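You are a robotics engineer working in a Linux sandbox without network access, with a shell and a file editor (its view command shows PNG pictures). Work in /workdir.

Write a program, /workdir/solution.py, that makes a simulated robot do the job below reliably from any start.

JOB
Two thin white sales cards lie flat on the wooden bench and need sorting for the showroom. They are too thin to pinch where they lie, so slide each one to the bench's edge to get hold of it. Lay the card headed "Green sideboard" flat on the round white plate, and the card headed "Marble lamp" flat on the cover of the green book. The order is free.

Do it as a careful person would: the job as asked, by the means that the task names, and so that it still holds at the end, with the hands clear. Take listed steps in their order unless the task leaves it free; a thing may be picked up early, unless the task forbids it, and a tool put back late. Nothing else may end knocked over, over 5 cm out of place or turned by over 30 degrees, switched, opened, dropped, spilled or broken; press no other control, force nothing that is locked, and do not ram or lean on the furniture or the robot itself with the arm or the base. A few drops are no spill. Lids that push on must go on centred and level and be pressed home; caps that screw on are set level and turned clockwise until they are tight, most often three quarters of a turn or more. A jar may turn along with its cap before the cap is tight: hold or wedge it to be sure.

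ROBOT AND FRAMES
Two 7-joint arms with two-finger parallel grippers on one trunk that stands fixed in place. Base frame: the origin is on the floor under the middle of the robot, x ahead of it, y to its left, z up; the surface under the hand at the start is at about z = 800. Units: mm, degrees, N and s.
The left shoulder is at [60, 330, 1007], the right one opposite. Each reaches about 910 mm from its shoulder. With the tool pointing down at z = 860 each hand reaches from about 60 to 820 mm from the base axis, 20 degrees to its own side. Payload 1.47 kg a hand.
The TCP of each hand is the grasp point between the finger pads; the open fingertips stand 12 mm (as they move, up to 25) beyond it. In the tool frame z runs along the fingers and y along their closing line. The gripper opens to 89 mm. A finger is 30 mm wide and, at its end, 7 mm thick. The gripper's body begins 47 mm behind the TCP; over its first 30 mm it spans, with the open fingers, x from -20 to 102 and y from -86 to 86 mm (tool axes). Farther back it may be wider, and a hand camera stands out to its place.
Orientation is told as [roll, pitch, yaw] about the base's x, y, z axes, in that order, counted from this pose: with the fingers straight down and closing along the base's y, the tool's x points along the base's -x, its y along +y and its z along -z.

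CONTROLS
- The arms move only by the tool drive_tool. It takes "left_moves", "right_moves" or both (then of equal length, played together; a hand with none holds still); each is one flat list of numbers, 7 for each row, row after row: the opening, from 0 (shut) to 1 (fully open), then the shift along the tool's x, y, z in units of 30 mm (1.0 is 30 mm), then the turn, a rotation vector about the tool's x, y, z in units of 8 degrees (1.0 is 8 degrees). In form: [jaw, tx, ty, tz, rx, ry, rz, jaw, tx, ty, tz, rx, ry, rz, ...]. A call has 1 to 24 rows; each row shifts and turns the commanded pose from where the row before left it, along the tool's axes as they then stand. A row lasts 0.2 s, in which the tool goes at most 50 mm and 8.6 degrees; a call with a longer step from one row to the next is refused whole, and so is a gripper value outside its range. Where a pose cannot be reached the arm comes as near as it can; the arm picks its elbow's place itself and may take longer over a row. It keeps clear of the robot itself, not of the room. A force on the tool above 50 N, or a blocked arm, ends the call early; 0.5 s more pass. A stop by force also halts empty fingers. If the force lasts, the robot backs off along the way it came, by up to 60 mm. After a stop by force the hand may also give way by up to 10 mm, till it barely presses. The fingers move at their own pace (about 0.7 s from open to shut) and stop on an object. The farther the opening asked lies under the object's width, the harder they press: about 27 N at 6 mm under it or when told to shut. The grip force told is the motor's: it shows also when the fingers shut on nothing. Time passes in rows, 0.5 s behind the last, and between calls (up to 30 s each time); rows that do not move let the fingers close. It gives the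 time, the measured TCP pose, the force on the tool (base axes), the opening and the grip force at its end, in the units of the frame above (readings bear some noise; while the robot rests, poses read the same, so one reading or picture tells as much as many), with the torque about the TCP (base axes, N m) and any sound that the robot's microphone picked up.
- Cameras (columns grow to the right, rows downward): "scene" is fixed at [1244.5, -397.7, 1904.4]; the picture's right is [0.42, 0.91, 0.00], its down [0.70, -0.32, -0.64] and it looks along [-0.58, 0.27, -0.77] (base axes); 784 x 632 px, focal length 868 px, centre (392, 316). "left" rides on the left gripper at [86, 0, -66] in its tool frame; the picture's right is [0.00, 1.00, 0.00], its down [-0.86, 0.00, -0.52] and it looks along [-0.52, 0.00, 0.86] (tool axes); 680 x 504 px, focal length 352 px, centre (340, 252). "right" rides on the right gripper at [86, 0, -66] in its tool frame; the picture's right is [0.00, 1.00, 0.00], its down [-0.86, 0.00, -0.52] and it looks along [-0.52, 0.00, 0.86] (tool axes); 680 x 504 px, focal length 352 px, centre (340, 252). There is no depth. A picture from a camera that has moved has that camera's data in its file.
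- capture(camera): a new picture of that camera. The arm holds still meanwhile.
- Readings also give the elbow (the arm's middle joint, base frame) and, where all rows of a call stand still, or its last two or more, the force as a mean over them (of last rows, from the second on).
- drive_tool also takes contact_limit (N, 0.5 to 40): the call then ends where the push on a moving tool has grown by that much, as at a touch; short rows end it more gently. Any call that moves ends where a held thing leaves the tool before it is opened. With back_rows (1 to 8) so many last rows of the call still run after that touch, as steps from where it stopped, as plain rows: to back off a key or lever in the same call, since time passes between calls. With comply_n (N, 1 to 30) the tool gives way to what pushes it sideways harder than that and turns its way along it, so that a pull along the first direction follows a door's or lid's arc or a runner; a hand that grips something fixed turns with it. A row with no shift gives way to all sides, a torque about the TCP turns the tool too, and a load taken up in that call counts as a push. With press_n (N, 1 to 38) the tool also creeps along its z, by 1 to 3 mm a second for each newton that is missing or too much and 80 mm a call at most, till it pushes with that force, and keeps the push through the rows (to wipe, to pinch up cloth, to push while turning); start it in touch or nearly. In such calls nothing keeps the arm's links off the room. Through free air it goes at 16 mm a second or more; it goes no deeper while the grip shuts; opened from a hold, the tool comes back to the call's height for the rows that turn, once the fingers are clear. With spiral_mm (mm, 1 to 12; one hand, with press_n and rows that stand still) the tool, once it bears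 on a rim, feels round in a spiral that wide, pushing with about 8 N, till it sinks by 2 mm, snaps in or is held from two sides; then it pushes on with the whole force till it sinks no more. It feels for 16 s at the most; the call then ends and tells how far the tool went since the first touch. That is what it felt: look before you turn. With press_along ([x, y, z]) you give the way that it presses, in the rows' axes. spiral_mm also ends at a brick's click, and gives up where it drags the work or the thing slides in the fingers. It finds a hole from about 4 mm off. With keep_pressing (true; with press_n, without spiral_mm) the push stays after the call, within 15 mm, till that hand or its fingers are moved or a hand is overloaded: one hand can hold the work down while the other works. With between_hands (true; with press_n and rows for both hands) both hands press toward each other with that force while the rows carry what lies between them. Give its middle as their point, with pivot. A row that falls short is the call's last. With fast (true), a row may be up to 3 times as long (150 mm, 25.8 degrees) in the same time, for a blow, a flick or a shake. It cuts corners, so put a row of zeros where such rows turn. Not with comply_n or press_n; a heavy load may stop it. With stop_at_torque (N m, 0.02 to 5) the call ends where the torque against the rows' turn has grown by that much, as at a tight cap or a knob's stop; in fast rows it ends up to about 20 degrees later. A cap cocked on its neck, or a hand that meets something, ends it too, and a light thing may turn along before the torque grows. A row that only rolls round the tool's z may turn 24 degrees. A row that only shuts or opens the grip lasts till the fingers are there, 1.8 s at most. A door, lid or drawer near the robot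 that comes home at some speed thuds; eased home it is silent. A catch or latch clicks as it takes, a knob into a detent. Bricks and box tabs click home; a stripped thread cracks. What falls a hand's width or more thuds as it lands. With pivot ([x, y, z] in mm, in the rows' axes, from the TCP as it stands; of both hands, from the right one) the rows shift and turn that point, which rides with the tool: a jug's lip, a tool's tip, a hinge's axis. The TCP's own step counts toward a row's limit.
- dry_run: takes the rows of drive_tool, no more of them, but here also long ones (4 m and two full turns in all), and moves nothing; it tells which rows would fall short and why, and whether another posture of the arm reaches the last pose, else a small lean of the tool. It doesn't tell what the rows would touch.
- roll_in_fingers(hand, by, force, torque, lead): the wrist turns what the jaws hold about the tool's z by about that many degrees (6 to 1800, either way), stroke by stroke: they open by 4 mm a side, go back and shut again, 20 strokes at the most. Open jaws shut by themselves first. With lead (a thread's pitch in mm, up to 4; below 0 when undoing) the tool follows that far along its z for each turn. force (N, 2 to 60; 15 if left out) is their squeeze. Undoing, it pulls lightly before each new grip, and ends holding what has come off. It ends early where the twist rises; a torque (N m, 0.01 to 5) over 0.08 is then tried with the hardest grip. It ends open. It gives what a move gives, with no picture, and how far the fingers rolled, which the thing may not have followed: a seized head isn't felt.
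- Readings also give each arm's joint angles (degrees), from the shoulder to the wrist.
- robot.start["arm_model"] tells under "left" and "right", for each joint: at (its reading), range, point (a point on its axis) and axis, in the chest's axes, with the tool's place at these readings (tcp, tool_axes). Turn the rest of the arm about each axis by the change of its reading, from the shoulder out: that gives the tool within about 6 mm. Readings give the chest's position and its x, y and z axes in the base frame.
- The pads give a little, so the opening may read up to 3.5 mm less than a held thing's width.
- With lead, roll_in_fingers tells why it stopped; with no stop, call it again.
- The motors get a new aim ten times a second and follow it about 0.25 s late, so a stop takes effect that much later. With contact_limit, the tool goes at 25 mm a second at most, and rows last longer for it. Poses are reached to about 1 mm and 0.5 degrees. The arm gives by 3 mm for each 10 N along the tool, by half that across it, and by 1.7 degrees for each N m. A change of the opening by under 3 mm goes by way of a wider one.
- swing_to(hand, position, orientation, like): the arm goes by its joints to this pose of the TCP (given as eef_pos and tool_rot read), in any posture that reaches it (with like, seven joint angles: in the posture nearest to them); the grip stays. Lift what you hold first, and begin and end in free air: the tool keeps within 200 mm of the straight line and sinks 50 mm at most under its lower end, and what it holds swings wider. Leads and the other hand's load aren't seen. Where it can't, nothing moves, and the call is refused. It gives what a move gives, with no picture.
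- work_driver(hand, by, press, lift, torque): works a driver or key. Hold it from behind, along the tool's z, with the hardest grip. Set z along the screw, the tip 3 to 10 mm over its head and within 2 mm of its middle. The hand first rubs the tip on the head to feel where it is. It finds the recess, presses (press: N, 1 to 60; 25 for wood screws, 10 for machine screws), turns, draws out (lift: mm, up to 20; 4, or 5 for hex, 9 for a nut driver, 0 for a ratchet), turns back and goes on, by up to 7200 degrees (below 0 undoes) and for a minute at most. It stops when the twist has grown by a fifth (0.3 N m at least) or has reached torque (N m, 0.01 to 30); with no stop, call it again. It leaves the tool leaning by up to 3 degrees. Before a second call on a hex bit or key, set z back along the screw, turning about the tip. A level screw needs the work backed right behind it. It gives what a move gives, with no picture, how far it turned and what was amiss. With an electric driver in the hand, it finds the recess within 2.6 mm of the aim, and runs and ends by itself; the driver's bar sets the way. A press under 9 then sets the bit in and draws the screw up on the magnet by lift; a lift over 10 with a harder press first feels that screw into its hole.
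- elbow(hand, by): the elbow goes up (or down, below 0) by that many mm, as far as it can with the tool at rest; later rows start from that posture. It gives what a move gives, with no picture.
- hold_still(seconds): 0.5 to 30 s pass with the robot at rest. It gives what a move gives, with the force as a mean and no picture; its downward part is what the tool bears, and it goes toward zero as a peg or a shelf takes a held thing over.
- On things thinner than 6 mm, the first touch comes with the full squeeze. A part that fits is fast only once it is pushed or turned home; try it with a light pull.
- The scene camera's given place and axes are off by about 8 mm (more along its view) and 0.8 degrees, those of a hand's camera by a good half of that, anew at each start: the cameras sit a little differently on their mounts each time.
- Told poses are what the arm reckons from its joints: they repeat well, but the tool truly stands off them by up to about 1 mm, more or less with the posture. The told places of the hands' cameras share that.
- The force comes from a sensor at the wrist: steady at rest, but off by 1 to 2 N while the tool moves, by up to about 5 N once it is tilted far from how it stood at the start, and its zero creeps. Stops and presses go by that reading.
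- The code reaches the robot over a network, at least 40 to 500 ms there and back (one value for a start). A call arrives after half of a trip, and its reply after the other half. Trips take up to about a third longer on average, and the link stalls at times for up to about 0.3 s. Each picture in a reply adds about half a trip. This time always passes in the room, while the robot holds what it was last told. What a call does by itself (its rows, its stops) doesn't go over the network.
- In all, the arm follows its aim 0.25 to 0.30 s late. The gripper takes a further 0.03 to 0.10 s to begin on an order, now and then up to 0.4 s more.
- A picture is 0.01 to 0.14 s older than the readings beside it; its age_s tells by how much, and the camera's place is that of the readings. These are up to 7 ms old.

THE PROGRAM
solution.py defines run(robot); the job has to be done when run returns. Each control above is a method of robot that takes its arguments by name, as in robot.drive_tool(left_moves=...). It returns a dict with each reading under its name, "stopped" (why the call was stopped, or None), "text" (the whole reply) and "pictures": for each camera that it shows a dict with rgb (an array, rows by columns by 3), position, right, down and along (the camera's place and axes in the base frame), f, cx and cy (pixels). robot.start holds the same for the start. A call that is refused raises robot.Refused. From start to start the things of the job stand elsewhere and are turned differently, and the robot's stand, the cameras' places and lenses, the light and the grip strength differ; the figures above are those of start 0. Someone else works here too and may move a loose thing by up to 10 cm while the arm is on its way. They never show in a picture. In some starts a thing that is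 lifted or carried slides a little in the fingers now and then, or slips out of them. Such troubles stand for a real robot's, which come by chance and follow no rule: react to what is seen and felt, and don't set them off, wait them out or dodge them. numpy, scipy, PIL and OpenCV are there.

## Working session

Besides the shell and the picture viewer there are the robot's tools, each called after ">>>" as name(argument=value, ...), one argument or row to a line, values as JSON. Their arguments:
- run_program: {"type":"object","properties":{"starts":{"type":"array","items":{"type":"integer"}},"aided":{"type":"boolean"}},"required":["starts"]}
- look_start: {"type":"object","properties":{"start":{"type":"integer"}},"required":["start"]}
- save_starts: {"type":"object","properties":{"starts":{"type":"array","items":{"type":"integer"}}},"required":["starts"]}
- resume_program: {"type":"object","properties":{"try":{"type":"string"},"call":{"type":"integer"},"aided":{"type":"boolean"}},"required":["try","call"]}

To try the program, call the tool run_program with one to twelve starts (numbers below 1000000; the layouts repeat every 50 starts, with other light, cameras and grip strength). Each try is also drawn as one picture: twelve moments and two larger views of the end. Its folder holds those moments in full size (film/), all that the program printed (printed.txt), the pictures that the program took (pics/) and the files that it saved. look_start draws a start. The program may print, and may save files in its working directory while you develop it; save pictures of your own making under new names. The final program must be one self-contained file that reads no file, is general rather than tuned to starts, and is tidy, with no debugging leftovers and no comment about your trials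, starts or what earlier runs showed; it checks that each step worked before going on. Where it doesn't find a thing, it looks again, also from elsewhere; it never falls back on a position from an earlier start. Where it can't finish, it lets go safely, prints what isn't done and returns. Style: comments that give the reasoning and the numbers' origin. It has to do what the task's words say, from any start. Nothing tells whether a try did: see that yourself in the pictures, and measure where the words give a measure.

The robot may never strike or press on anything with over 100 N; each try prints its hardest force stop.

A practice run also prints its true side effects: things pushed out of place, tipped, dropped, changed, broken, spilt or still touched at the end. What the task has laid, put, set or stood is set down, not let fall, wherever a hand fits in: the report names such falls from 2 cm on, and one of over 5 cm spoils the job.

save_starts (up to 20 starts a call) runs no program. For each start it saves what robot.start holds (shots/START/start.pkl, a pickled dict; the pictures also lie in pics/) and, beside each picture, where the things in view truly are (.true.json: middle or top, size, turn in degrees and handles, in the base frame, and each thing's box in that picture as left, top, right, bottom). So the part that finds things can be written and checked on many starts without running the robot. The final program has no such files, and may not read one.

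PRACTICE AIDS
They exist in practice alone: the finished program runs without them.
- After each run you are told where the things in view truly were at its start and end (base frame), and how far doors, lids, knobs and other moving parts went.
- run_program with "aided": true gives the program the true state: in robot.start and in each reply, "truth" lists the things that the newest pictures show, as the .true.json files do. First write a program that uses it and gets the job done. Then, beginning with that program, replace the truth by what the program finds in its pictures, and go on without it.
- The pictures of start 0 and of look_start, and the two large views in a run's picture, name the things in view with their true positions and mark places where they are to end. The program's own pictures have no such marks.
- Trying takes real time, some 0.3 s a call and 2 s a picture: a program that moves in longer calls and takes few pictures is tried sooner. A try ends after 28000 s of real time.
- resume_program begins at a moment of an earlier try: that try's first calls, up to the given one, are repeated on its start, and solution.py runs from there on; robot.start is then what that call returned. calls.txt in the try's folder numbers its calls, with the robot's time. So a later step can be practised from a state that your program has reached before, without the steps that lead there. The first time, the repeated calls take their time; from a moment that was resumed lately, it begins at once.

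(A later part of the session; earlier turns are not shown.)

View /workdir/dev/m1.jpg

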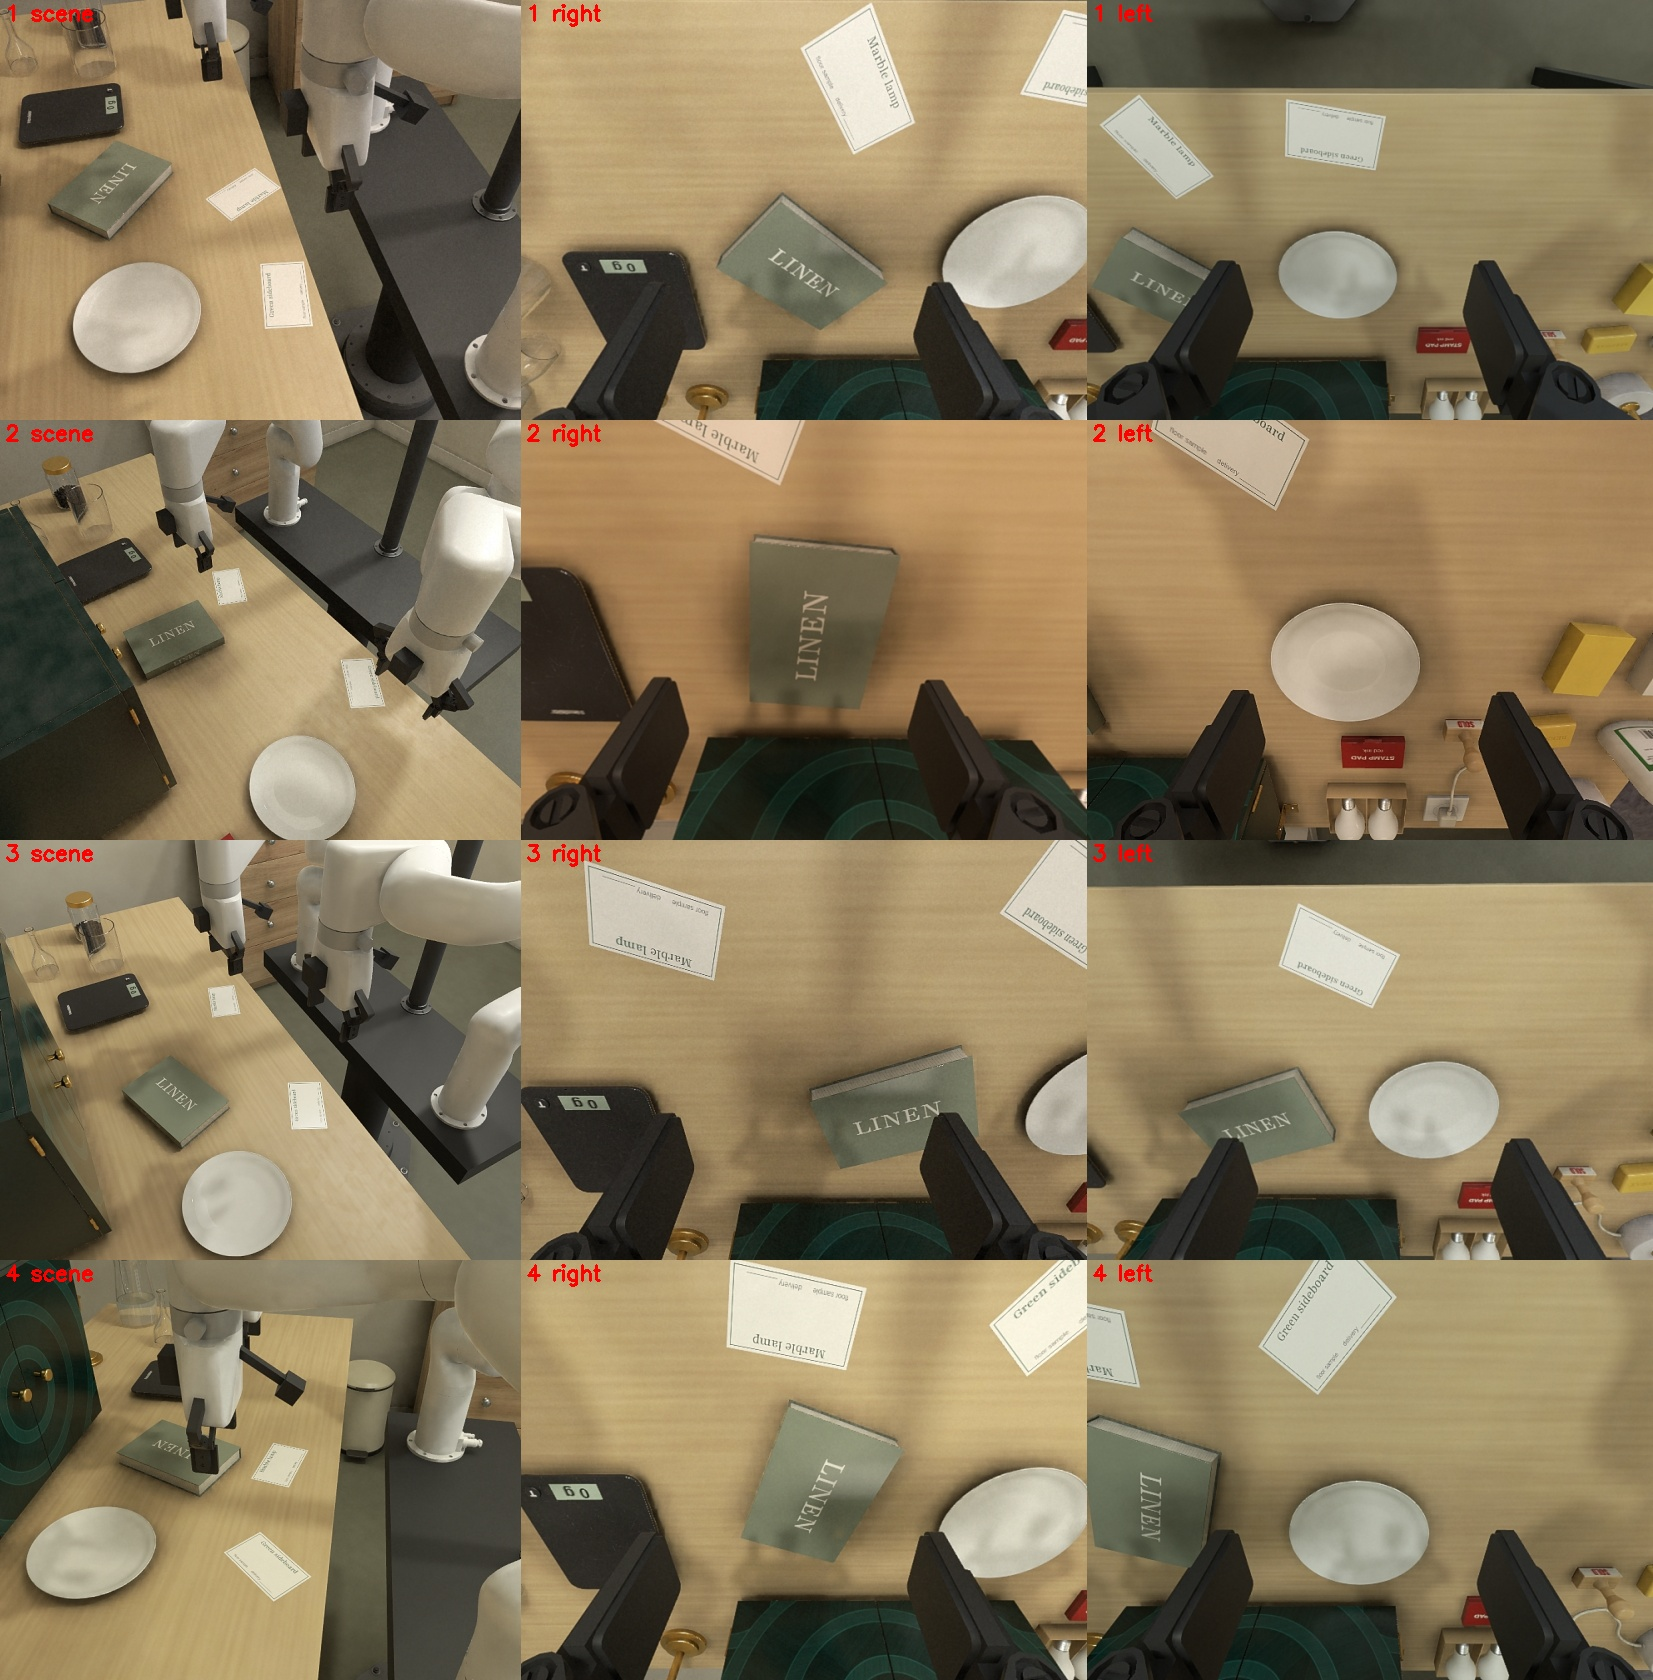

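View /workdir/dev/m2.jpg

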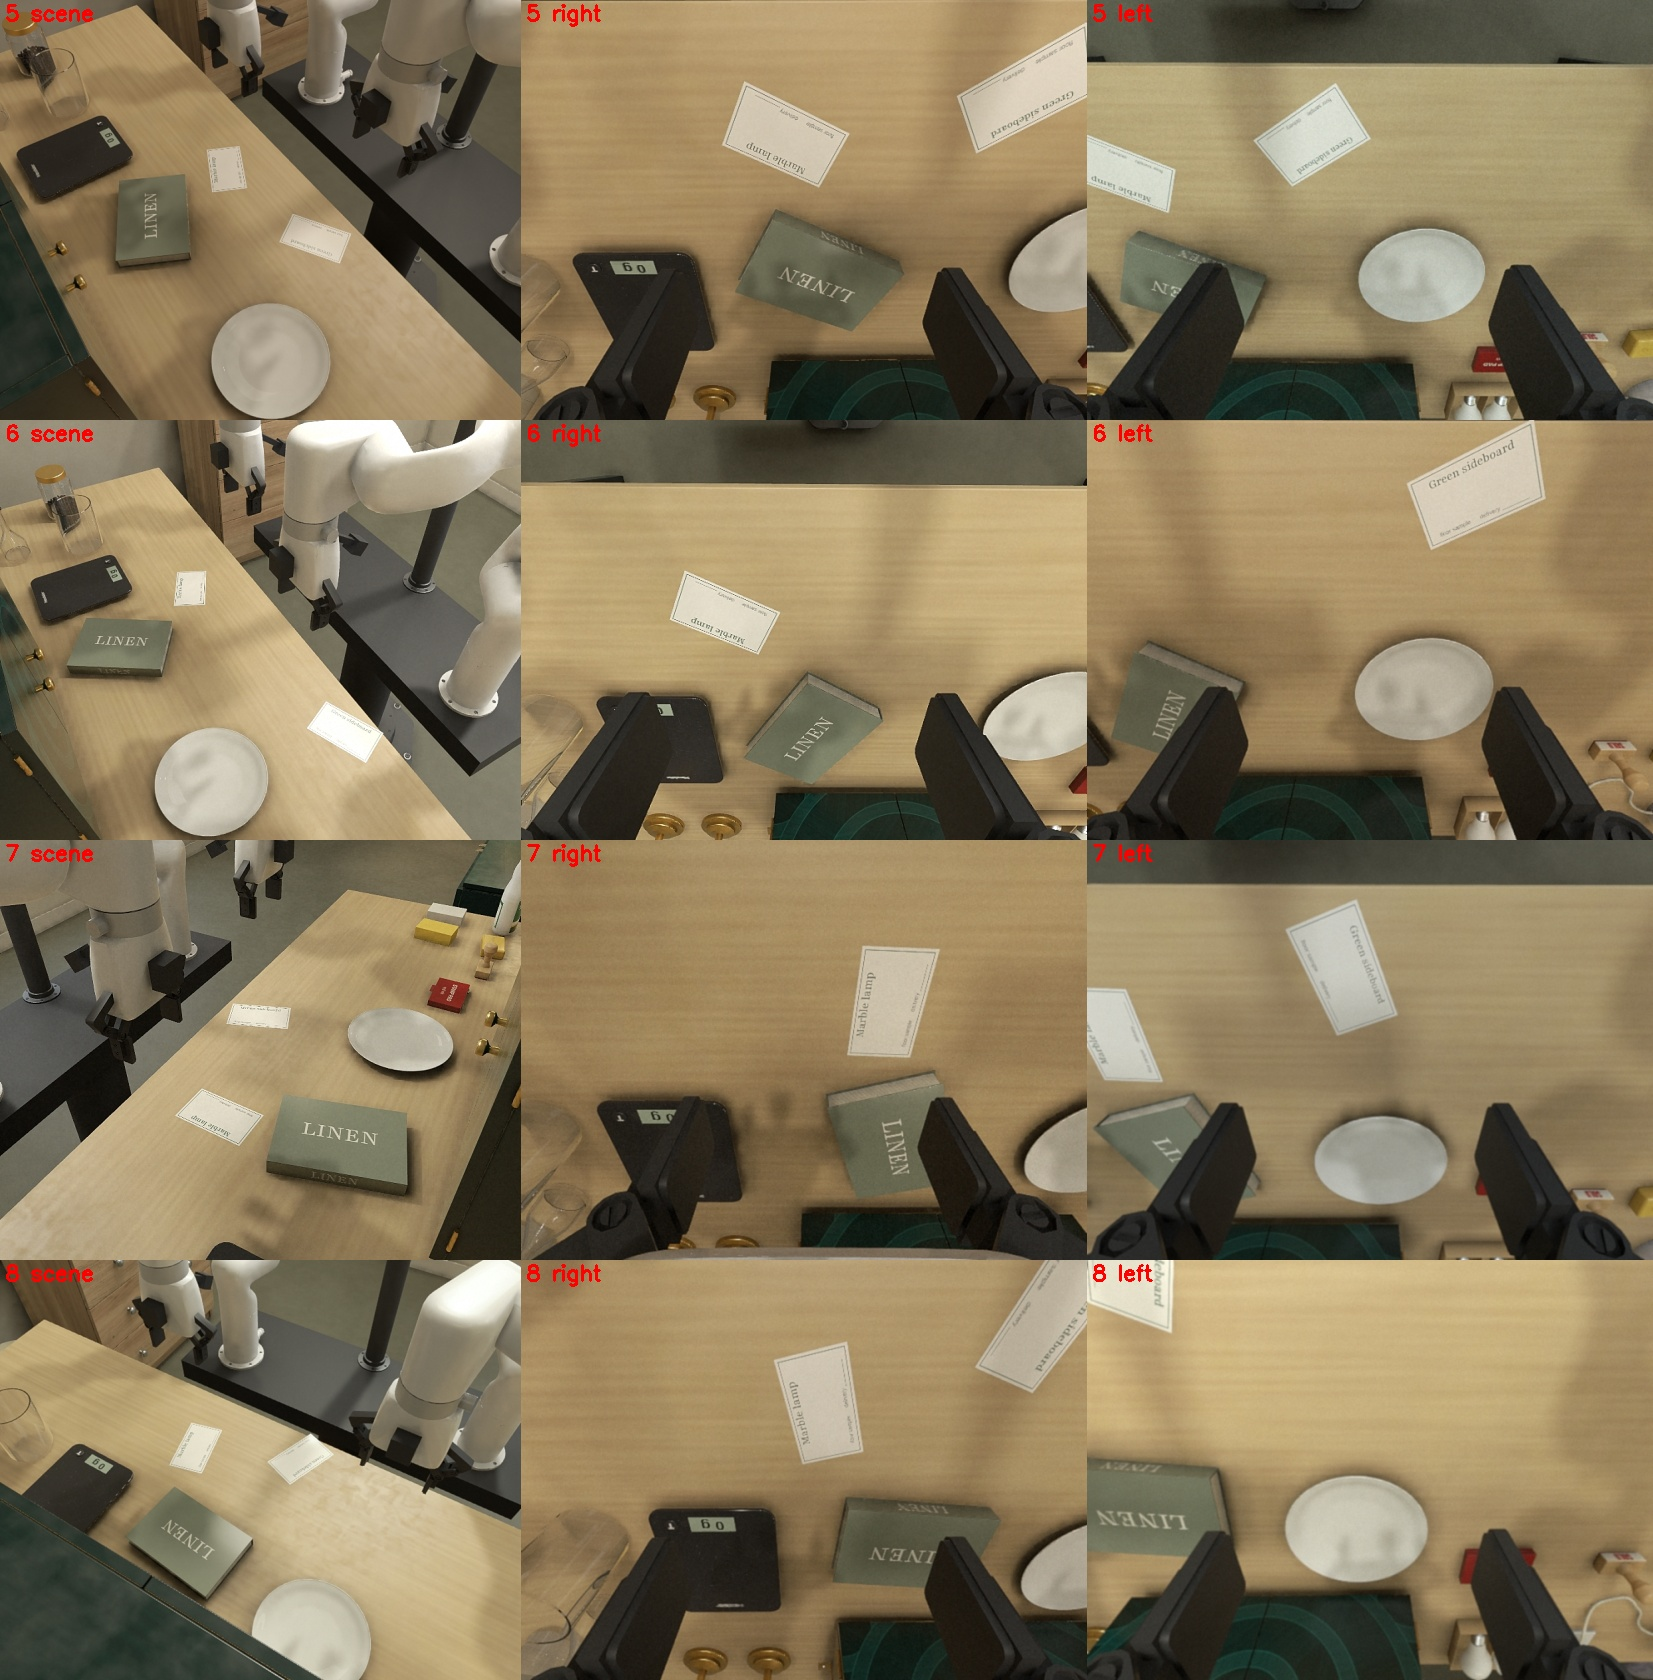

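```bash
cd /workdir; cat > dev/geo.py <<'E'
import pickle,json,numpy as np,cv2
def load(n): return pickle.load(open(f'shots/{n}/start.pkl','rb'))
def truth(n):
    T={}
    for c in ('scene','left','right'):
        for t in json.load(open(f'shots/{n}/pics/000_{c}.true.json'))['things']: T[t['name']]=t
    return T
def proj(p,P):
    d=np.asarray(P,float)-p['position']
    z=d@p['along']
    return np.stack([p['cx']+p['f']*(d@p['right'])/z,p['cy']+p['f']*(d@p['down'])/z],-1)
def back(p,u,v,z):
    r=p['along']+p['right']*(u-p['cx'])/p['f']+p['down']*(v-p['cy'])/p['f']
    return p['position']+r*(z-p['position'][2])/r[2]
def ortho(p,z,x0,x1,y0,y1,res=1.0):
    xs=np.arange(x1,x0,-res); ys=np.arange(y1,y0,-res)
    X,Y=np.meshgrid(xs,ys,indexing='ij')
    uv=proj(p,np.stack([X,Y,np.full_like(X,z)],-1)).astype(np.float32)
    return cv2.remap(p['rgb'],uv[...,0],uv[...,1],cv2.INTER_LINEAR)
E
python3 - <<'E'
import sys; sys.path.insert(0,'dev')
from geo import *
p=load(0)['pictures']['scene']
for name,uv in dict(c1=(51,210),c2=(86,317),c3=(546,175),c4=(500,112),pole=(285,155),lb=(464,162),rb=(143,258)).items():
    print(name,back(p,*uv,740).round())
print('slab bottom', [back(p,93,340,z).round() for z in (700,690,680)])
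for uv in [(0,426),(784,160)]: print(back(p,*uv,800))
p=load(0)['pictures']['left']
for uv in [(100,133),(600,133),(100,141),(600,141)]: print(back(p,*uv,800))
im=load(0)['pictures']['left']['rgb'][110:170,180:380,::-1]
a=cv2.resize(im,None,fx=5,fy=5,interpolation=cv2.INTER_CUBIC)
im=load(4)['pictures']['scene']['rgb'][40:340,220:520,::-1]
b=cv2.resize(im,None,fx=2,fy=2,interpolation=cv2.INTER_CUBIC)
im=load(7)['pictures']['scene']['rgb'][60:360,60:360,::-1]
c=cv2.resize(im,None,fx=2,fy=2,interpolation=cv2.INTER_CUBIC)
cv2.imwrite('dev/a.jpg',np.vstack([np.pad(a,((0,0),(0,200),(0,0))),np.hstack([b,c])]))
E
```

```text
c1 [-154. -484.  740.]
c2 [ 144. -480.  740.]
c3 [158. 442. 740.]
c4 [-60. 459. 740.]
pole [-120.  -15.  740.]
lb [ 54. 311. 740.]
rb [  46. -354.  740.]
slab bottom [array([ 165., -482.,  700.]), array([ 156., -483.,  690.]), array([ 147., -484.,  680.])]
[ 359.97228967 -637.30159859  800.        ]
[369.50265469 842.56370941 800.        ]
[ 361.82282437 -108.13163531  800.        ]
[362.63233624 400.49218037 800.        ]
[ 369.81813688 -110.97294928  800.        ]
[370.61138137 403.5150454  800.        ]
```

View /workdir/dev/a.jpg

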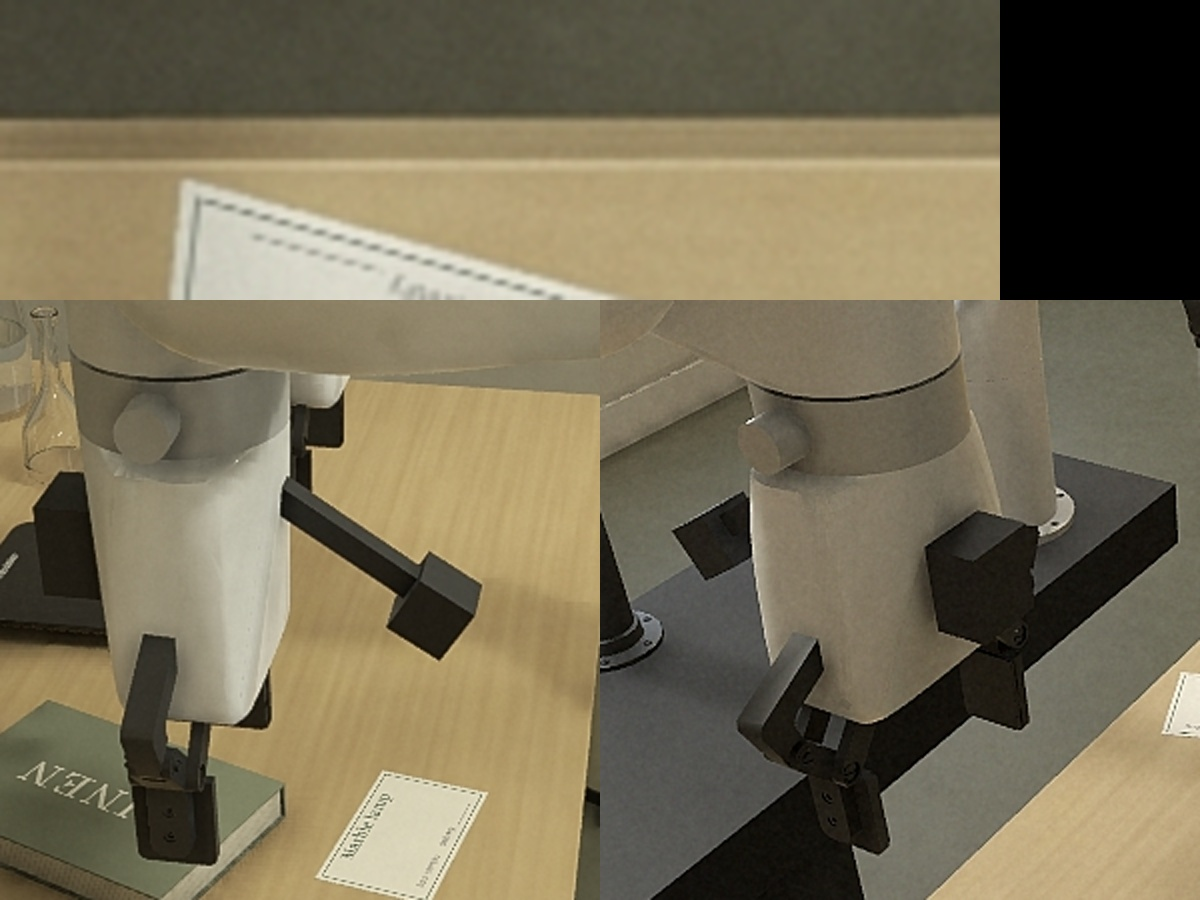

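```bash
cd /workdir; cat > dev/lib0.py <<'E'
import numpy as np, cv2, time
from scipy.spatial.transform import Rotation as Rot
R0=np.diag([-1.,1.,-1.])
def rpy2R(a): return Rot.from_euler('xyz',a,degrees=True).as_matrix()@R0
def R2rpy(R): return Rot.from_matrix(R@R0).as_euler('xyz',degrees=True)
def down(yaw): return rpy2R([0,0,yaw])
def side(pitch,yaw,up):
    t,p=np.radians([pitch,yaw])
    z=np.array([np.cos(t)*np.cos(p),np.cos(t)*np.sin(p),-np.sin(t)])
    y=up*np.array([np.sin(t)*np.cos(p),np.sin(t)*np.sin(p),np.cos(t)])
    return np.column_stack([np.cross(y,z),y,z])
class Bot:
    def __init__(s,robot):
        s.r=robot; s.last=robot.start; s.jaw={h:robot.start[h+'_width']/89 for h in('left','right')}
    def pose(s,h): return np.array(s.last[h+'_eef_pos']),rpy2R(s.last[h+'_tool_rot'])
    def rows(s,h,P,R,jaw=None,step=40,turn=7.5,frm=None,nmin=1):
        p0,r0=frm if frm is not None else s.pose(h)
        P=np.array(P,float)
        rv=Rot.from_matrix(r0.T@R).as_rotvec(degrees=True)
        n=max(nmin,int(np.ceil(max(np.linalg.norm(P-p0)/step,np.linalg.norm(rv)/turn))))
        out=[];r=r0
        j=min(1,s.jaw[h] if jaw is None else jaw)
        for i in range(n):
            out.append([j,*(r.T@(P-p0)/n/30),*(rv/n/8)])
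            r=r@Rot.from_rotvec(rv/n,degrees=True).as_matrix()
        return out
    def drive(s,h,rows,**kw):
        for i in range(0,len(rows),24):
            t=time.time()
            s.last=s.r.drive_tool(**{h+'_moves':[float(v) for r in rows[i:i+24] for v in r]},**kw)
            s.jaw[h]=rows[-1][0]
            s.show(h)
            if s.last['stopped']: break
        return s.last
    def show(s,h):
        L=s.last
        print(f"t={L['time_s']} {h} {L[h+'_eef_pos']} {L[h+'_tool_rot']} F={L[h+'_wrist_force']} T={L[h+'_wrist_torque']} w={L[h+'_width']} g={L[h+'_gripper_force']} q={L[h+'_joint angles']} stop={L['stopped']} pics={list(L.get('pictures',{}))}")
    def move(s,h,P,R,jaw=None,step=40,turn=7.5,nmin=1,**kw):
        return s.drive(h,s.rows(h,P,R,jaw,step,turn,nmin=nmin),**kw)
    def cap(s,c):
        r=s.r.capture(camera=c)
        for t in r.get('truth',[]) if not isinstance(r.get('truth'),dict) else r['truth'].get('things',[]):
            if 'card' in t['name']: print('   truth',c,{k:v for k,v in t.items() if k!='box'})
        return r
    def swing(s,h,P,R,like=None):
        kw={} if like is None else {'like':list(map(float,like))}
        s.last=s.r.swing_to(hand=h,position=list(map(float,P)),orientation=list(map(float,R2rpy(R))),**kw)
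        s.show(h); return s.last
E
cat > dev/e1.py <<'E'
def run(robot):
    b=Bot(robot)
    print(type(robot.start.get('truth')), robot.start.get('truth'))
    print([a for a in dir(robot) if not a.startswith('_')])
    h='left'
    c=np.array([428,55.]); yaw=-106+180
    # want long axis along x: rotate by -74
    u=np.array([np.cos(np.radians(yaw)),np.sin(np.radians(yaw))])
    p=c+u*18
    r=b.move(h,[*p,860],down(37),jaw=0.3)
    print(r['text'])
    print({k:v for k,v in r.items() if k not in('text','pictures')})
    b.cap('left')
    r=b.move(h,[*p,815],down(37),step=5,contact_limit=4)
    print(r['text'])
    r=robot.hold_still(seconds=0.5); print(r['text'])
    b.cap('left')
    P,R=b.pose(h)
    r=b.move(h,[430,55,P[2]],down(-37),step=10,turn=5,press_n=5)
    print(r['text'])
    b.cap('left')
    P,R=b.pose(h)
    r=b.move(h,[370-45+63.5+18,55,P[2]],down(-37),step=8,turn=5,press_n=5)
    b.cap('left')
    P,R=b.pose(h)
    b.move(h,P+[0,0,100],down(0))
    b.cap('left'); b.cap('scene')
    for up in (1,-1):
      for pitch in (10,30):
        for yw in (0,-30):
            rows=b.rows(h,[270,55,830],side(pitch,yw,up),step=400,turn=60)
            r=robot.dry_run(left_moves=[float(v) for q in rows for v in q])
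            print(up,pitch,yw,r['text'])
E
cat dev/lib0.py dev/e1.py > solution.py
```

```text
(no output)
```

>>> run_program(
  starts=[0],
  aided=true,
)

```text
start 0: the program ran to its end; ended at 17 s after 20 calls; force stops 0; side effects: none; picture: runs/002_start0/film.png
truly, at the start (base frame, mm): sideboard sales card middle [428.0, 55.0, 800.0], turned -106.0 degrees; side plate middle [746.0, 170.0, 810.0], turned -20.0 degrees; lamp sales card middle [438.0, -356.0, 800.0], turned -169.0 degrees; dark linen book middle [651.0, -112.0, 814.0], turned 68.0 degrees; kitchen scale tare button middle [679.0, -415.0, 819.0], slid to -0.0 (shut 0.0, open 2.0)
truly, at the end (base frame, mm): sideboard sales card middle [411.0, 57.0, 800.0], turned -107.0 degrees; side plate middle [746.0, 170.0, 810.0], turned -20.0 degrees; lamp sales card middle [438.0, -356.0, 800.0], turned -169.0 degrees; dark linen book middle [651.0, -112.0, 814.0], turned 68.0 degrees; kitchen scale tare button middle [679.0, -415.0, 819.0], slid to -0.0 (shut 0.0, open 2.0)
truly, parts that move: kitchen scale tare button slides from 0 (shut) to 2 (open) mm: -0 at the start, -0 to -0 on the way, -0 at the end
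, 279.0, 1285.1]
right_eef_pos: [382.4, -260.6, 1059.5]
right_tool_rot: [0.0, -0.1, 0.0]
right_wrist_force: [-0.2, 0.2, -0.1]
right_wrist_torque: [-0.03, -0.03, 0.01]
right_width: 88.8
right_gripper_force: 0.1
right_joint angles: [72.8, -44.2, -41.6, 127.3, -27.6, 88.8, -139.1]
right_elbow: [41.0, -508.9, 1244.0]
left joints allow a turn about the tool's z of: [0.0, -360.0]
chest position: [-0.0, 0.0, 1007.0]
chest axes: [[1.0, 0.0, 0.0001], [0.0, 1.0, 0.0], [-0.0001, 0.0, 1.0]]
   truth left {'name': 'sideboard sales card', 'centre': [429.0, 54.0, 800.0], 'size': [127.0, 76.0, 0.0], 'yaw': -107.0, 'tilt': 0, 'foot_top_z': [800.0, 800.0]}
   truth left {'name': 'lamp sales card', 'centre': [438.0, -356.0, 800.0], 'size': [127.0, 76.0, 0.0], 'yaw': -169.0, 'tilt': 0, 'foot_top_z': [800.0, 800.0]}
t=12.3 left [407.1, 56.2, 825.5] [0.1, 0.0, -37.2] F=[2.2, 0.3, 5.5] T=[0.04, -0.05, 0.01] w=26.7 g=0.1 q=[16.3, 8.2, 22.0, 133.5, -5.0, 38.9, -175.2] stop=None pics=[]
   truth left {'name': 'sideboard sales card', 'centre': [412.0, 57.0, 800.0], 'size': [127.0, 76.0, 0.0], 'yaw': -107.0, 'tilt': 0, 'foot_top_z': [800.0, 800.0]}
   truth left {'name': 'lamp sales card', 'centre': [438.0, -356.0, 800.0], 'size': [127.0, 76.0, 0.0], 'yaw': -169.0, 'tilt': 0, 'foot_top_z': [800.0, 800.0]}
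t=14.5 left [405.8, 56.7, 922.5] [0.1, 0.3, 0.0] F=[0.1, -0.1, 0.0] T=[0.02, 0.0, -0.01] w=26.7 g=0.0 q=[16.7, -2.5, 21.4, 127.2, 1.2, 55.4, -142.7] stop=None pics=[]
   truth left {'name': 'sideboard sales card', 'centre': [411.0, 57.0, 800.0], 'size': [127.0, 76.0, 0.0], 'yaw': -107.0, 'tilt': 0, 'foot_top_z': [800.0, 800.0]}
   truth left {'name': 'lamp sales card', 'centre': [438.0, -356.0, 800.0], 'size': [127.0, 76.0, 0.0], 'yaw': -169.0, 'tilt': 0, 'foot_top_z': [800.0, 800.0]}
   truth scene {'name': 'sideboard sales card', 'centre': [411.0, 57.0, 800.0], 'size': [127.0, 76.0, 0.0], 'yaw': -107.0, 'tilt': 0, 'foot_top_z': [800.0, 800.0]}
   truth scene {'name': 'lamp sales card', 'centre': [438.0, -356.0, 800.0], 'size': [127.0, 76.0, 0.0], 'yaw': -169.0, 'tilt': 0, 'foot_top_z': [800.0, 800.0]}
1 10 0 every row is in reach
1 10 -30 every row is in reach
1 30 0 every row is in reach
1 30 -30 every row is in reach
-1 10 0 every row is in reach
-1 10 -30 left hand would fall short: row 2 (row 2: the arm would meet the robot's body; short by 17.0 mm and 10.0 degrees; another posture of the arm reaches the last pose)
-1 30 0 every row is in reach
-1 30 -30 every row is in reach
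```

```bash
cd /workdir; ls runs/002_start0 runs/002_start0/*/; cat runs/002_start0/calls.txt; grep -v '^right_\|^chest\|truth' runs/002_start0/printed.txt | cut -c1-600 | head -70
```

```text
runs/002_start0:
calls.txt
film
film.png
pics
printed.txt
solution.py

runs/002_start0/film/:
00_0s.png
01_0s.png
02_5s.png
03_5s.png
04_5s.png
05_10s.png
06_10s.png
07_15s.png
08_15s.png
09_15s.png
10_17s.png
11_17s.png

runs/002_start0/pics/:
000_left.json
000_left.png
000_right.json
000_right.png
000_scene.json
000_scene.png
002_left.json
002_left.png
006_left.json
006_left.png
009_left.json
009_left.png
011_left.json
011_left.png
013_left.json
013_left.png
014_scene.json
014_scene.png
1 2.1 s drive_tool
2 2.4 s capture
3 5.1 s drive_tool
4 6.3 s hold_still
5 6.5 s capture
6 10.4 s drive_tool
7 10.7 s capture
8 12.3 s drive_tool
9 12.6 s capture
10 14.5 s drive_tool
11 14.7 s capture
12 15.1 s capture
13 15.4 s dry_run
14 15.6 s dry_run
15 15.9 s dry_run
16 16.1 s dry_run
17 16.4 s dry_run
18 16.6 s dry_run
19 16.8 s dry_run
20 17.1 s dry_run
<class 'list'> [{'name': 'sideboard sales card', 'centre': [428.0, 55.0, 800.0], 'size': [127.0, 76.0, 0.0], 'yaw': -106.0, 'tilt': 0, 'foot_top_z': [800.0, 800.0]}, {'name': 'side plate', 'centre': [746.0, 170.0, 810.0], 'size': [200.0, 197.0, 20.0], 'yaw': -20.0, 'tilt': 0, 'foot_top_z': [800.0, 820.0]}, {'name': 'lamp sales card', 'centre': [438.0, -356.0, 800.0], 'size': [127.0, 76.0, 0.0], 'yaw': -169.0, 'tilt': 0, 'foot_top_z': [800.0, 800.0]}, {'name': 'dark linen book', 'centre': [651.0, -112.0, 814.0], 'size': [200.0, 140.0, 28.0], 'yaw': 68.0, 'tilt': 0, 'foot_top_z': [800.0, 828.0]}
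['Refused', 'start']
t=2.1 left [432.6, 73.3, 859.6] [0.1, 0.2, 37.1] F=[-0.2, 0.1, -0.2] T=[0.0, -0.02, 0.0] w=26.7 g=0.0 q=[56.1, 5.9, -21.8, 129.5, 3.2, 45.3, -110.8] stop=None pics=[]
time_s: 2.1
left_eef_pos: [432.6, 73.3, 859.6]
left_tool_rot: [0.1, 0.2, 37.1]
left_wrist_force: [-0.2, 0.1, -0.2]
left_wrist_torque: [0.0, -0.02, 0.0]
left_width: 26.7
left_gripper_force: 0.0
left_joint angles: [56.1, 5.9, -21.8, 129.5, 3.2, 45.3, -110.8]
left_elbow: [120.1, 276.0, 1293.0]
left joints allow a turn about the tool's z of: [60.0, -290.0]
t=5.1 left [433.7, 72.5, 825.8] [0.0, 0.1, 37.1] F=[-0.2, 0.3, 0.8] T=[0.0, -0.01, 0.0] w=26.7 g=0.0 q=[55.0, 10.1, -20.6, 130.9, 5.7, 39.7, -112.5] stop=stopped in row 9 (left hand): the force on the tool changed by as much as was asked; the commanded pose now lies on the row's line, as far along as the tool got pics=[]
time_s: 5.1
left_eef_pos: [433.7, 72.5, 825.8]
left_tool_rot: [0.0, 0.1, 37.1]
left_wrist_force: [-0.2, 0.3, 0.8]
left_wrist_torque: [0.0, -0.01, 0.0]
left_width: 26.7
left_gripper_force: 0.0
left_joint angles: [55.0, 10.1, -20.6, 130.9, 5.7, 39.7, -112.5]
left_elbow: [131.9, 258.9, 1287.0]
left joints allow a turn about the tool's z of: [60.0, -320.0]
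stopped in row 9 (left hand): the force on the tool changed by as much as was asked; the commanded pose now lies on the row's line, as far along as the tool got
time_s: 6.3
left_eef_pos: [433.4, 71.6, 825.8]
left_tool_rot: [-0.1, 0.1, 37.1]
left_wrist_force: [-0.1, -0.2, 0.3]
left_mean force: [-0.03, 0.05, 0.49]
left_wrist_torque: [0.02, -0.01, 0.0]
left_width: 26.7
left_gripper_force: 0.0
left_joint angles: [55.1, 10.1, -20.5, 130.9, 5.7, 39.7, -112.4]
left_elbow: [131.9, 258.9, 1287.0]
t=10.4 left [430.5, 53.1, 825.7] [0.2, -0.5, -37.1] F=[-0.3, -0.2, 5.0] T=[0.01, 0.09, 0.05] w=26.7 g=0.2 q=[20.9, 11.1, 16.0, 129.5, -5.1, 39.5, -176.5] stop=None pics=[]
time_s: 10.4
left_eef_pos: [430.5, 53.1, 825.7]
left_tool_rot: [0.2, -0.5, -37.1]
left_wrist_force: [-0.3, -0.2, 5.0]
left_wrist_torque: [0.01, 0.09, 0.05]
left_width: 26.7
left_gripper_force: 0.2
left_joint angles: [20.9, 11.1, 16.0, 129.5, -5.1, 39.5, -176.5]
left_elbow: [153.9, 279.0, 1285.1]
left joints allow a turn about the tool's z of: [0.0, -360.0]
t=12.3 left [407.1, 56.2, 825.5] [0.1, 0.0, -37.2] F=[2.2, 0.3, 5.5] T=[0.04, -0.05, 0.01] w=26.7 g=0.1 q=[16.3, 8.2, 22.0, 133.5, -5.0, 38.9, -175.2] stop=None pics=[]
t=14.5 left [405.8, 56.7, 922.5] [0.1, 0.3, 0.0] F=[0.1, -0.1, 0.0] T=[0.02, 0.0, -0.01] w=26.7 g=0.0 q=[16.7, -2.5, 21.4, 127.2, 1.2, 55.4, -142.7] stop=None pics=[]
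1 10 0 every row is in reach
1 10 -30 every row is in reach
1 30 0 every row is in reach
1 30 -30 every row is in reach
-1 10 0 every row is in reach
-1 10 -30 left hand would fall short: row 2 (row 2: the arm would meet the robot's body; short by 17.0 mm and 10.0 degrees; another posture of the arm reaches the last pose)
-1 30 0 every row is in reach
-1 30 -30 every row is in reach
```

View /workdir/runs/002_start0/film.png

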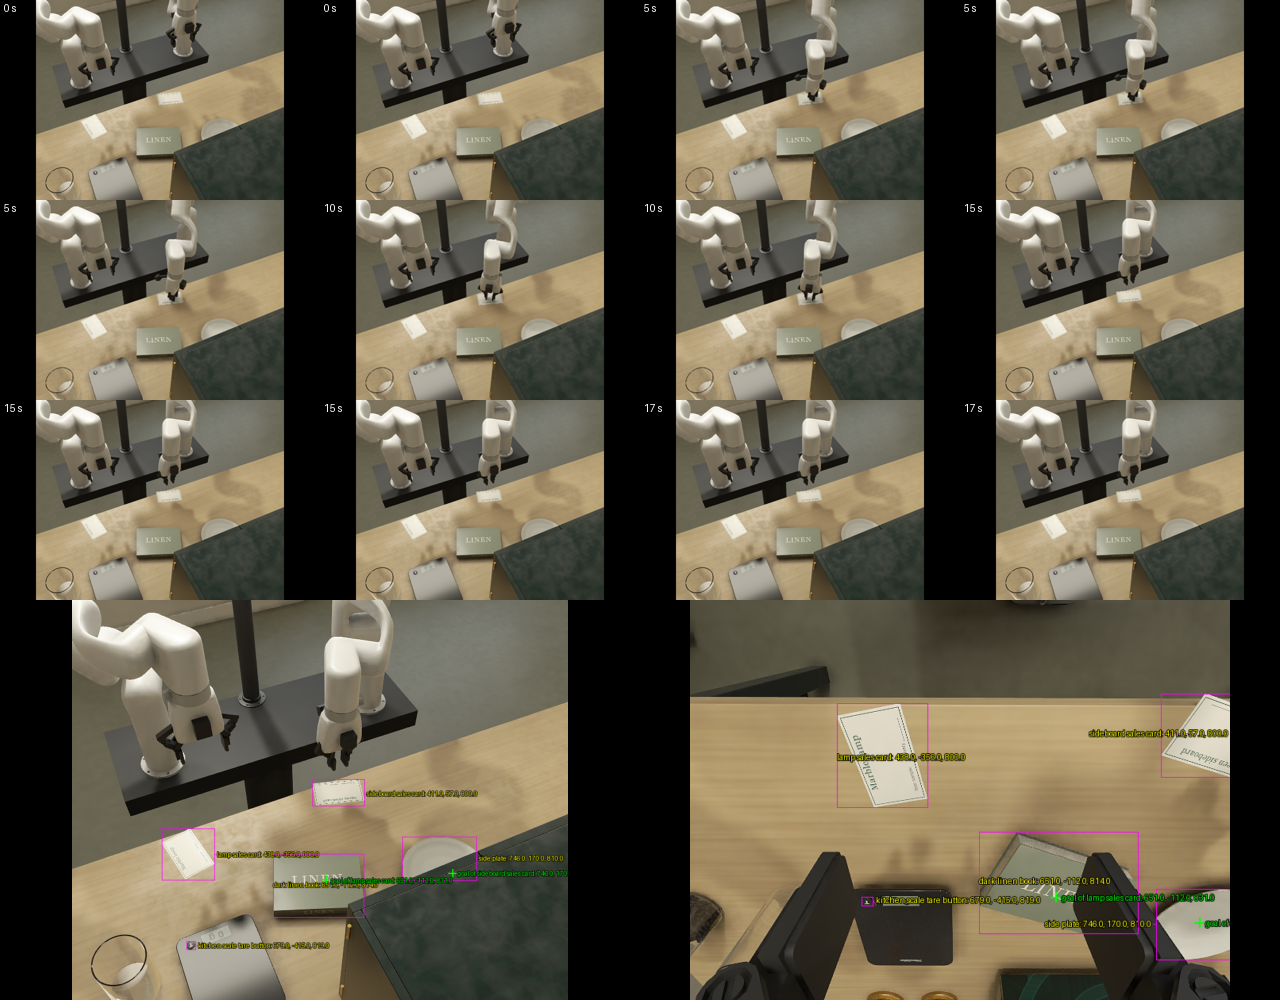

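```bash
cd /workdir; cat >> dev/lib0.py <<'E'
def card(r,name):
    return [t for t in r['truth'] if name in t['name']][0]
E
cat > dev/e2.py <<'E'
def run(robot):
    b=Bot(robot)
    h='left'
    c=np.array([428,55.]); yaw=-106+180
    def rep(tag):
        r=robot.capture(camera='scene'); t=card(r,'sideboard'); print('  ==',tag,t['centre'],t['yaw'],t['tilt'],t['size']); return t
    b.move(h,[*c,860],down(yaw-90),jaw=1)
    b.move(h,[*c,805],down(yaw-90),step=5,contact_limit=3)
    b.drive(h,[[1,0,0,0,0,0,0]]*3,press_n=5)
    rep('touch')
    b.cap('left')
    P,R=b.pose(h)
    b.move(h,P+[60,0,0],R,step=6,press_n=5); rep('+60x 5N')
    P,R=b.pose(h)
    b.move(h,P+[0,60,0],R,step=6,press_n=5); rep('+60y 5N')
    P,R=b.pose(h)
    b.move(h,P,down(30),turn=4,press_n=5); rep('rot to 30 5N')
    P,R=b.pose(h)
    b.move(h,P,down(60),turn=4,press_n=10); rep('rot to 60 10N')
    P,R=b.pose(h)
    b.move(h,P+[0,-60,0],R,step=6,press_n=10); rep('-60y 10N')
    P,R=b.pose(h)
    b.move(h,P,down(30),turn=4,press_n=2.5); rep('rot to 30 2.5N')
    P,R=b.pose(h)
    b.move(h,P+[0,60,0],R,step=6,press_n=2.5); rep('+60y 2.5N')
    P,R=b.pose(h)
    b.move(h,P+[0,0,40],R); t=rep('lift')
    c=np.array(t['centre'][:2])
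    b.move(h,[*c,860],down(0),jaw=0)
    b.move(h,[*c,815],down(0),step=5,contact_limit=3)
    b.drive(h,[[0,0,0,0,0,0,0]]*3,press_n=5)
    P,R=b.pose(h)
    b.move(h,P+[-60,0,0],R,step=6,press_n=5); rep('shut -60x 5N')
    P,R=b.pose(h)
    b.move(h,P+[0,-60,0],R,step=6,press_n=5); rep('shut -60y 5N')
    P,R=b.pose(h)
    b.move(h,P+[0,0,100],R); t=rep('lift')
    b.cap('left')
E
cat dev/lib0.py dev/e2.py > solution.py
```

```text
(no output)
```

>>> run_program(
  starts=[0],
  aided=true,
)

```text
start 0: the program ran to its end; ended at 45 s after 31 calls; force stops 0; side effects: none; picture: runs/003_start0/film.png
truly, at the start (base frame, mm): sideboard sales card middle [428.0, 55.0, 800.0], turned -106.0 degrees; side plate middle [746.0, 170.0, 810.0], turned -20.0 degrees; lamp sales card middle [438.0, -356.0, 800.0], turned -169.0 degrees; dark linen book middle [651.0, -112.0, 814.0], turned 68.0 degrees; kitchen scale tare button middle [679.0, -415.0, 819.0], slid to -0.0 (shut 0.0, open 2.0)
truly, at the end (base frame, mm): sideboard sales card middle [451.0, 28.0, 800.0], turned -83.0 degrees; side plate middle [746.0, 170.0, 810.0], turned -20.0 degrees; lamp sales card middle [438.0, -356.0, 800.0], turned -169.0 degrees; dark linen book middle [651.0, -112.0, 814.0], turned 68.0 degrees; kitchen scale tare button middle [679.0, -415.0, 819.0], slid to -0.0 (shut 0.0, open 2.0)
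truly, parts that move: kitchen scale tare button slides from 0 (shut) to 2 (open) mm: -0 at the start, -0 to -0 on the way, -0 at the end; left cabinet door turns from 0 (shut) to 100 (open) degrees: 0 at the start, 0 to 0 on the way, 0 at the end
127.0, 76.0, 0.0]
t=25.2 left [489.5, 58.0, 813.0] [0.0, -0.1, 44.8] F=[-0.1, -0.3, 1.7] T=[0.01, 0.0, 0.04] w=88.8 g=0.0 q=[54.0, 21.2, -22.5, 118.8, 11.8, 42.1, -111.2] stop=stopped in row 6 (left hand): the held thing left the tool; the commanded pose is now the measured one pics=[]
  == rot to 30 2.5N [493.0, 34.0, 800.0] -83.0 0 [127.0, 76.0, 0.0]
t=28.4 left [489.9, 116.5, 812.6] [-0.2, 0.0, 44.7] F=[-0.5, -1.3, 3.2] T=[-0.04, 0.02, -0.02] w=88.8 g=0.5 q=[49.9, 16.5, -23.9, 125.7, 10.5, 39.4, -116.5] stop=None pics=[]
  == +60y 2.5N [496.0, 66.0, 800.0] -83.0 0 [127.0, 76.0, 0.0]
t=29.9 left [489.3, 117.0, 852.4] [-0.1, -0.1, 44.7] F=[0.1, -0.1, 0.2] T=[0.02, 0.02, -0.01] w=88.8 g=0.1 q=[50.6, 11.6, -24.8, 124.2, 6.7, 45.3, -113.8] stop=None pics=[]
  == lift [496.0, 67.0, 800.0] -83.0 0 [127.0, 76.0, 0.0]
t=32.2 left [496.7, 66.8, 859.9] [0.1, -0.1, 0.1] F=[0.3, 0.1, 0.2] T=[-0.02, 0.04, -0.01] w=0.0 g=21.7 q=[46.2, 15.5, -15.9, 116.7, 5.4, 48.5, -152.6] stop=None pics=[]
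t=34.8 left [495.2, 66.5, 825.1] [0.2, 0.0, 0.1] F=[0.0, 0.3, 0.7] T=[0.0, 0.01, 0.0] w=0.0 g=21.2 q=[47.8, 19.2, -17.3, 118.4, 7.9, 43.6, -154.2] stop=stopped in row 9 (left hand): the force on the tool changed by as much as was asked; the commanded pose now lies on the row's line, as far along as the tool got pics=[]
t=36.2 left [495.4, 66.2, 824.9] [0.1, -0.1, 0.1] F=[-1.7, 1.3, 5.9] T=[0.04, 0.07, -0.01] w=0.0 g=21.1 q=[47.7, 19.2, -17.2, 118.3, 7.9, 43.5, -154.3] stop=None pics=[]
t=39.0 left [435.9, 66.5, 825.0] [0.2, -0.2, 0.0] F=[2.4, 1.1, 6.2] T=[0.02, 0.02, 0.01] w=0.0 g=20.8 q=[51.1, 10.8, -16.1, 129.9, 4.3, 39.8, -148.0] stop=None pics=[]
  == shut -60x 5N [450.0, 65.0, 800.0] -83.0 0 [127.0, 76.0, 0.0]
t=42.1 left [435.0, 6.9, 825.2] [0.2, -0.1, 0.0] F=[0.0, 2.5, 5.9] T=[0.04, -0.01, 0.01] w=0.0 g=20.5 q=[53.2, 16.6, -12.8, 121.6, 5.0, 42.4, -142.8] stop=None pics=[]
  == shut -60y 5N [451.0, 28.0, 800.0] -83.0 0 [127.0, 76.0, 0.0]
t=43.9 left [435.1, 7.1, 923.4] [0.1, -0.1, 0.0] F=[0.2, 0.0, -0.1] T=[-0.01, 0.03, 0.0] w=0.0 g=21.6 q=[52.6, 7.4, -12.3, 115.6, 1.7, 57.1, -140.4] stop=None pics=[]
  == lift [451.0, 28.0, 800.0] -83.0 0 [127.0, 76.0, 0.0]
   truth left {'name': 'sideboard sales card', 'centre': [451.0, 28.0, 800.0], 'size': [127.0, 76.0, 0.0], 'yaw': -83.0, 'tilt': 0, 'foot_top_z': [800.0, 800.0]}
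   truth left {'name': 'lamp sales card', 'centre': [438.0, -356.0, 800.0], 'size': [127.0, 76.0, 0.0], 'yaw': -169.0, 'tilt': 0, 'foot_top_z': [800.0, 800.0]}
```

```bash
cd /workdir; sed 's/ q=\[[^]]*\]//; s/pics=\[\]//' runs/003_start0/printed.txt | cut -c1-220 | head -22
```

```text
t=2.1 left [427.6, 55.4, 860.2] [0.0, 0.4, -15.8] F=[-0.1, -0.3, 0.4] T=[0.03, -0.02, 0.0] w=88.8 g=0.0 stop=None 
t=5.3 left [428.8, 54.2, 812.9] [-0.1, -0.1, -16.2] F=[-0.1, 0.4, 1.1] T=[0.01, 0.0, 0.0] w=88.8 g=0.5 stop=stopped in row 12 (left hand): the force on the tool changed by as much as was asked; the commanded pose now lie
t=6.7 left [429.3, 54.7, 812.7] [-0.1, -0.3, -16.3] F=[-0.6, 0.5, 5.8] T=[0.11, 0.02, -0.01] w=89.2 g=0.3 stop=None 
  == touch [429.0, 55.0, 800.0] -106.0 0 [127.0, 76.0, 0.0]
   truth left {'name': 'sideboard sales card', 'centre': [429.0, 55.0, 800.0], 'size': [127.0, 76.0, 0.0], 'yaw': -106.0, 'tilt': 0, 'foot_top_z': [800.0, 800.0]}
   truth left {'name': 'lamp sales card', 'centre': [438.0, -356.0, 800.0], 'size': [127.0, 76.0, 0.0], 'yaw': -169.0, 'tilt': 0, 'foot_top_z': [800.0, 800.0]}
t=10.2 left [489.2, 55.3, 813.0] [-0.1, -0.1, -16.2] F=[-1.8, -0.1, 3.8] T=[0.05, 0.0, 0.02] w=88.8 g=0.5 stop=None 
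  == +60x 5N [472.0, 52.0, 800.0] -106.0 0 [127.0, 76.0, 0.0]
t=13.3 left [490.1, 115.3, 812.5] [-0.3, -0.2, -16.2] F=[0.3, -2.2, 5.7] T=[-0.11, 0.07, 0.02] w=89.2 g=0.2 stop=None 
  == +60y 5N [473.0, 94.0, 800.0] -106.0 0 [127.0, 76.0, 0.0]
t=16.9 left [489.8, 116.7, 812.6] [0.1, 0.0, 29.9] F=[0.0, 0.0, 6.0] T=[-0.02, 0.06, -0.09] w=89.2 g=0.8 stop=None 
  == rot to 30 5N [486.0, 91.0, 800.0] -94.0 0 [127.0, 76.0, 0.0]
t=19.8 left [490.2, 115.4, 811.2] [-0.4, -0.1, 59.9] F=[-1.7, -1.6, 9.3] T=[-0.05, 0.0, -0.15] w=90.4 g=3.5 stop=None 
  == rot to 60 10N [494.0, 89.0, 800.0] -82.0 0 [127.0, 76.0, 0.0]
t=22.9 left [491.1, 59.7, 811.4] [0.0, -0.3, 60.4] F=[0.3, 4.6, 10.1] T=[0.14, 0.21, -0.11] w=90.4 g=3.1 stop=None 
  == -60y 10N [494.0, 34.0, 800.0] -81.0 0 [127.0, 76.0, 0.0]
t=25.2 left [489.5, 58.0, 813.0] [0.0, -0.1, 44.8] F=[-0.1, -0.3, 1.7] T=[0.01, 0.0, 0.04] w=88.8 g=0.0 stop=stopped in row 6 (left hand): the held thing left the tool; the commanded pose is now the measured one 
  == rot to 30 2.5N [493.0, 34.0, 800.0] -83.0 0 [127.0, 76.0, 0.0]
t=28.4 left [489.9, 116.5, 812.6] [-0.2, 0.0, 44.7] F=[-0.5, -1.3, 3.2] T=[-0.04, 0.02, -0.02] w=88.8 g=0.5 stop=None 
  == +60y 2.5N [496.0, 66.0, 800.0] -83.0 0 [127.0, 76.0, 0.0]
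t=29.9 left [489.3, 117.0, 852.4] [-0.1, -0.1, 44.7] F=[0.1, -0.1, 0.2] T=[0.02, 0.02, -0.01] w=88.8 g=0.1 stop=None 
  == lift [496.0, 67.0, 800.0] -83.0 0 [127.0, 76.0, 0.0]
```

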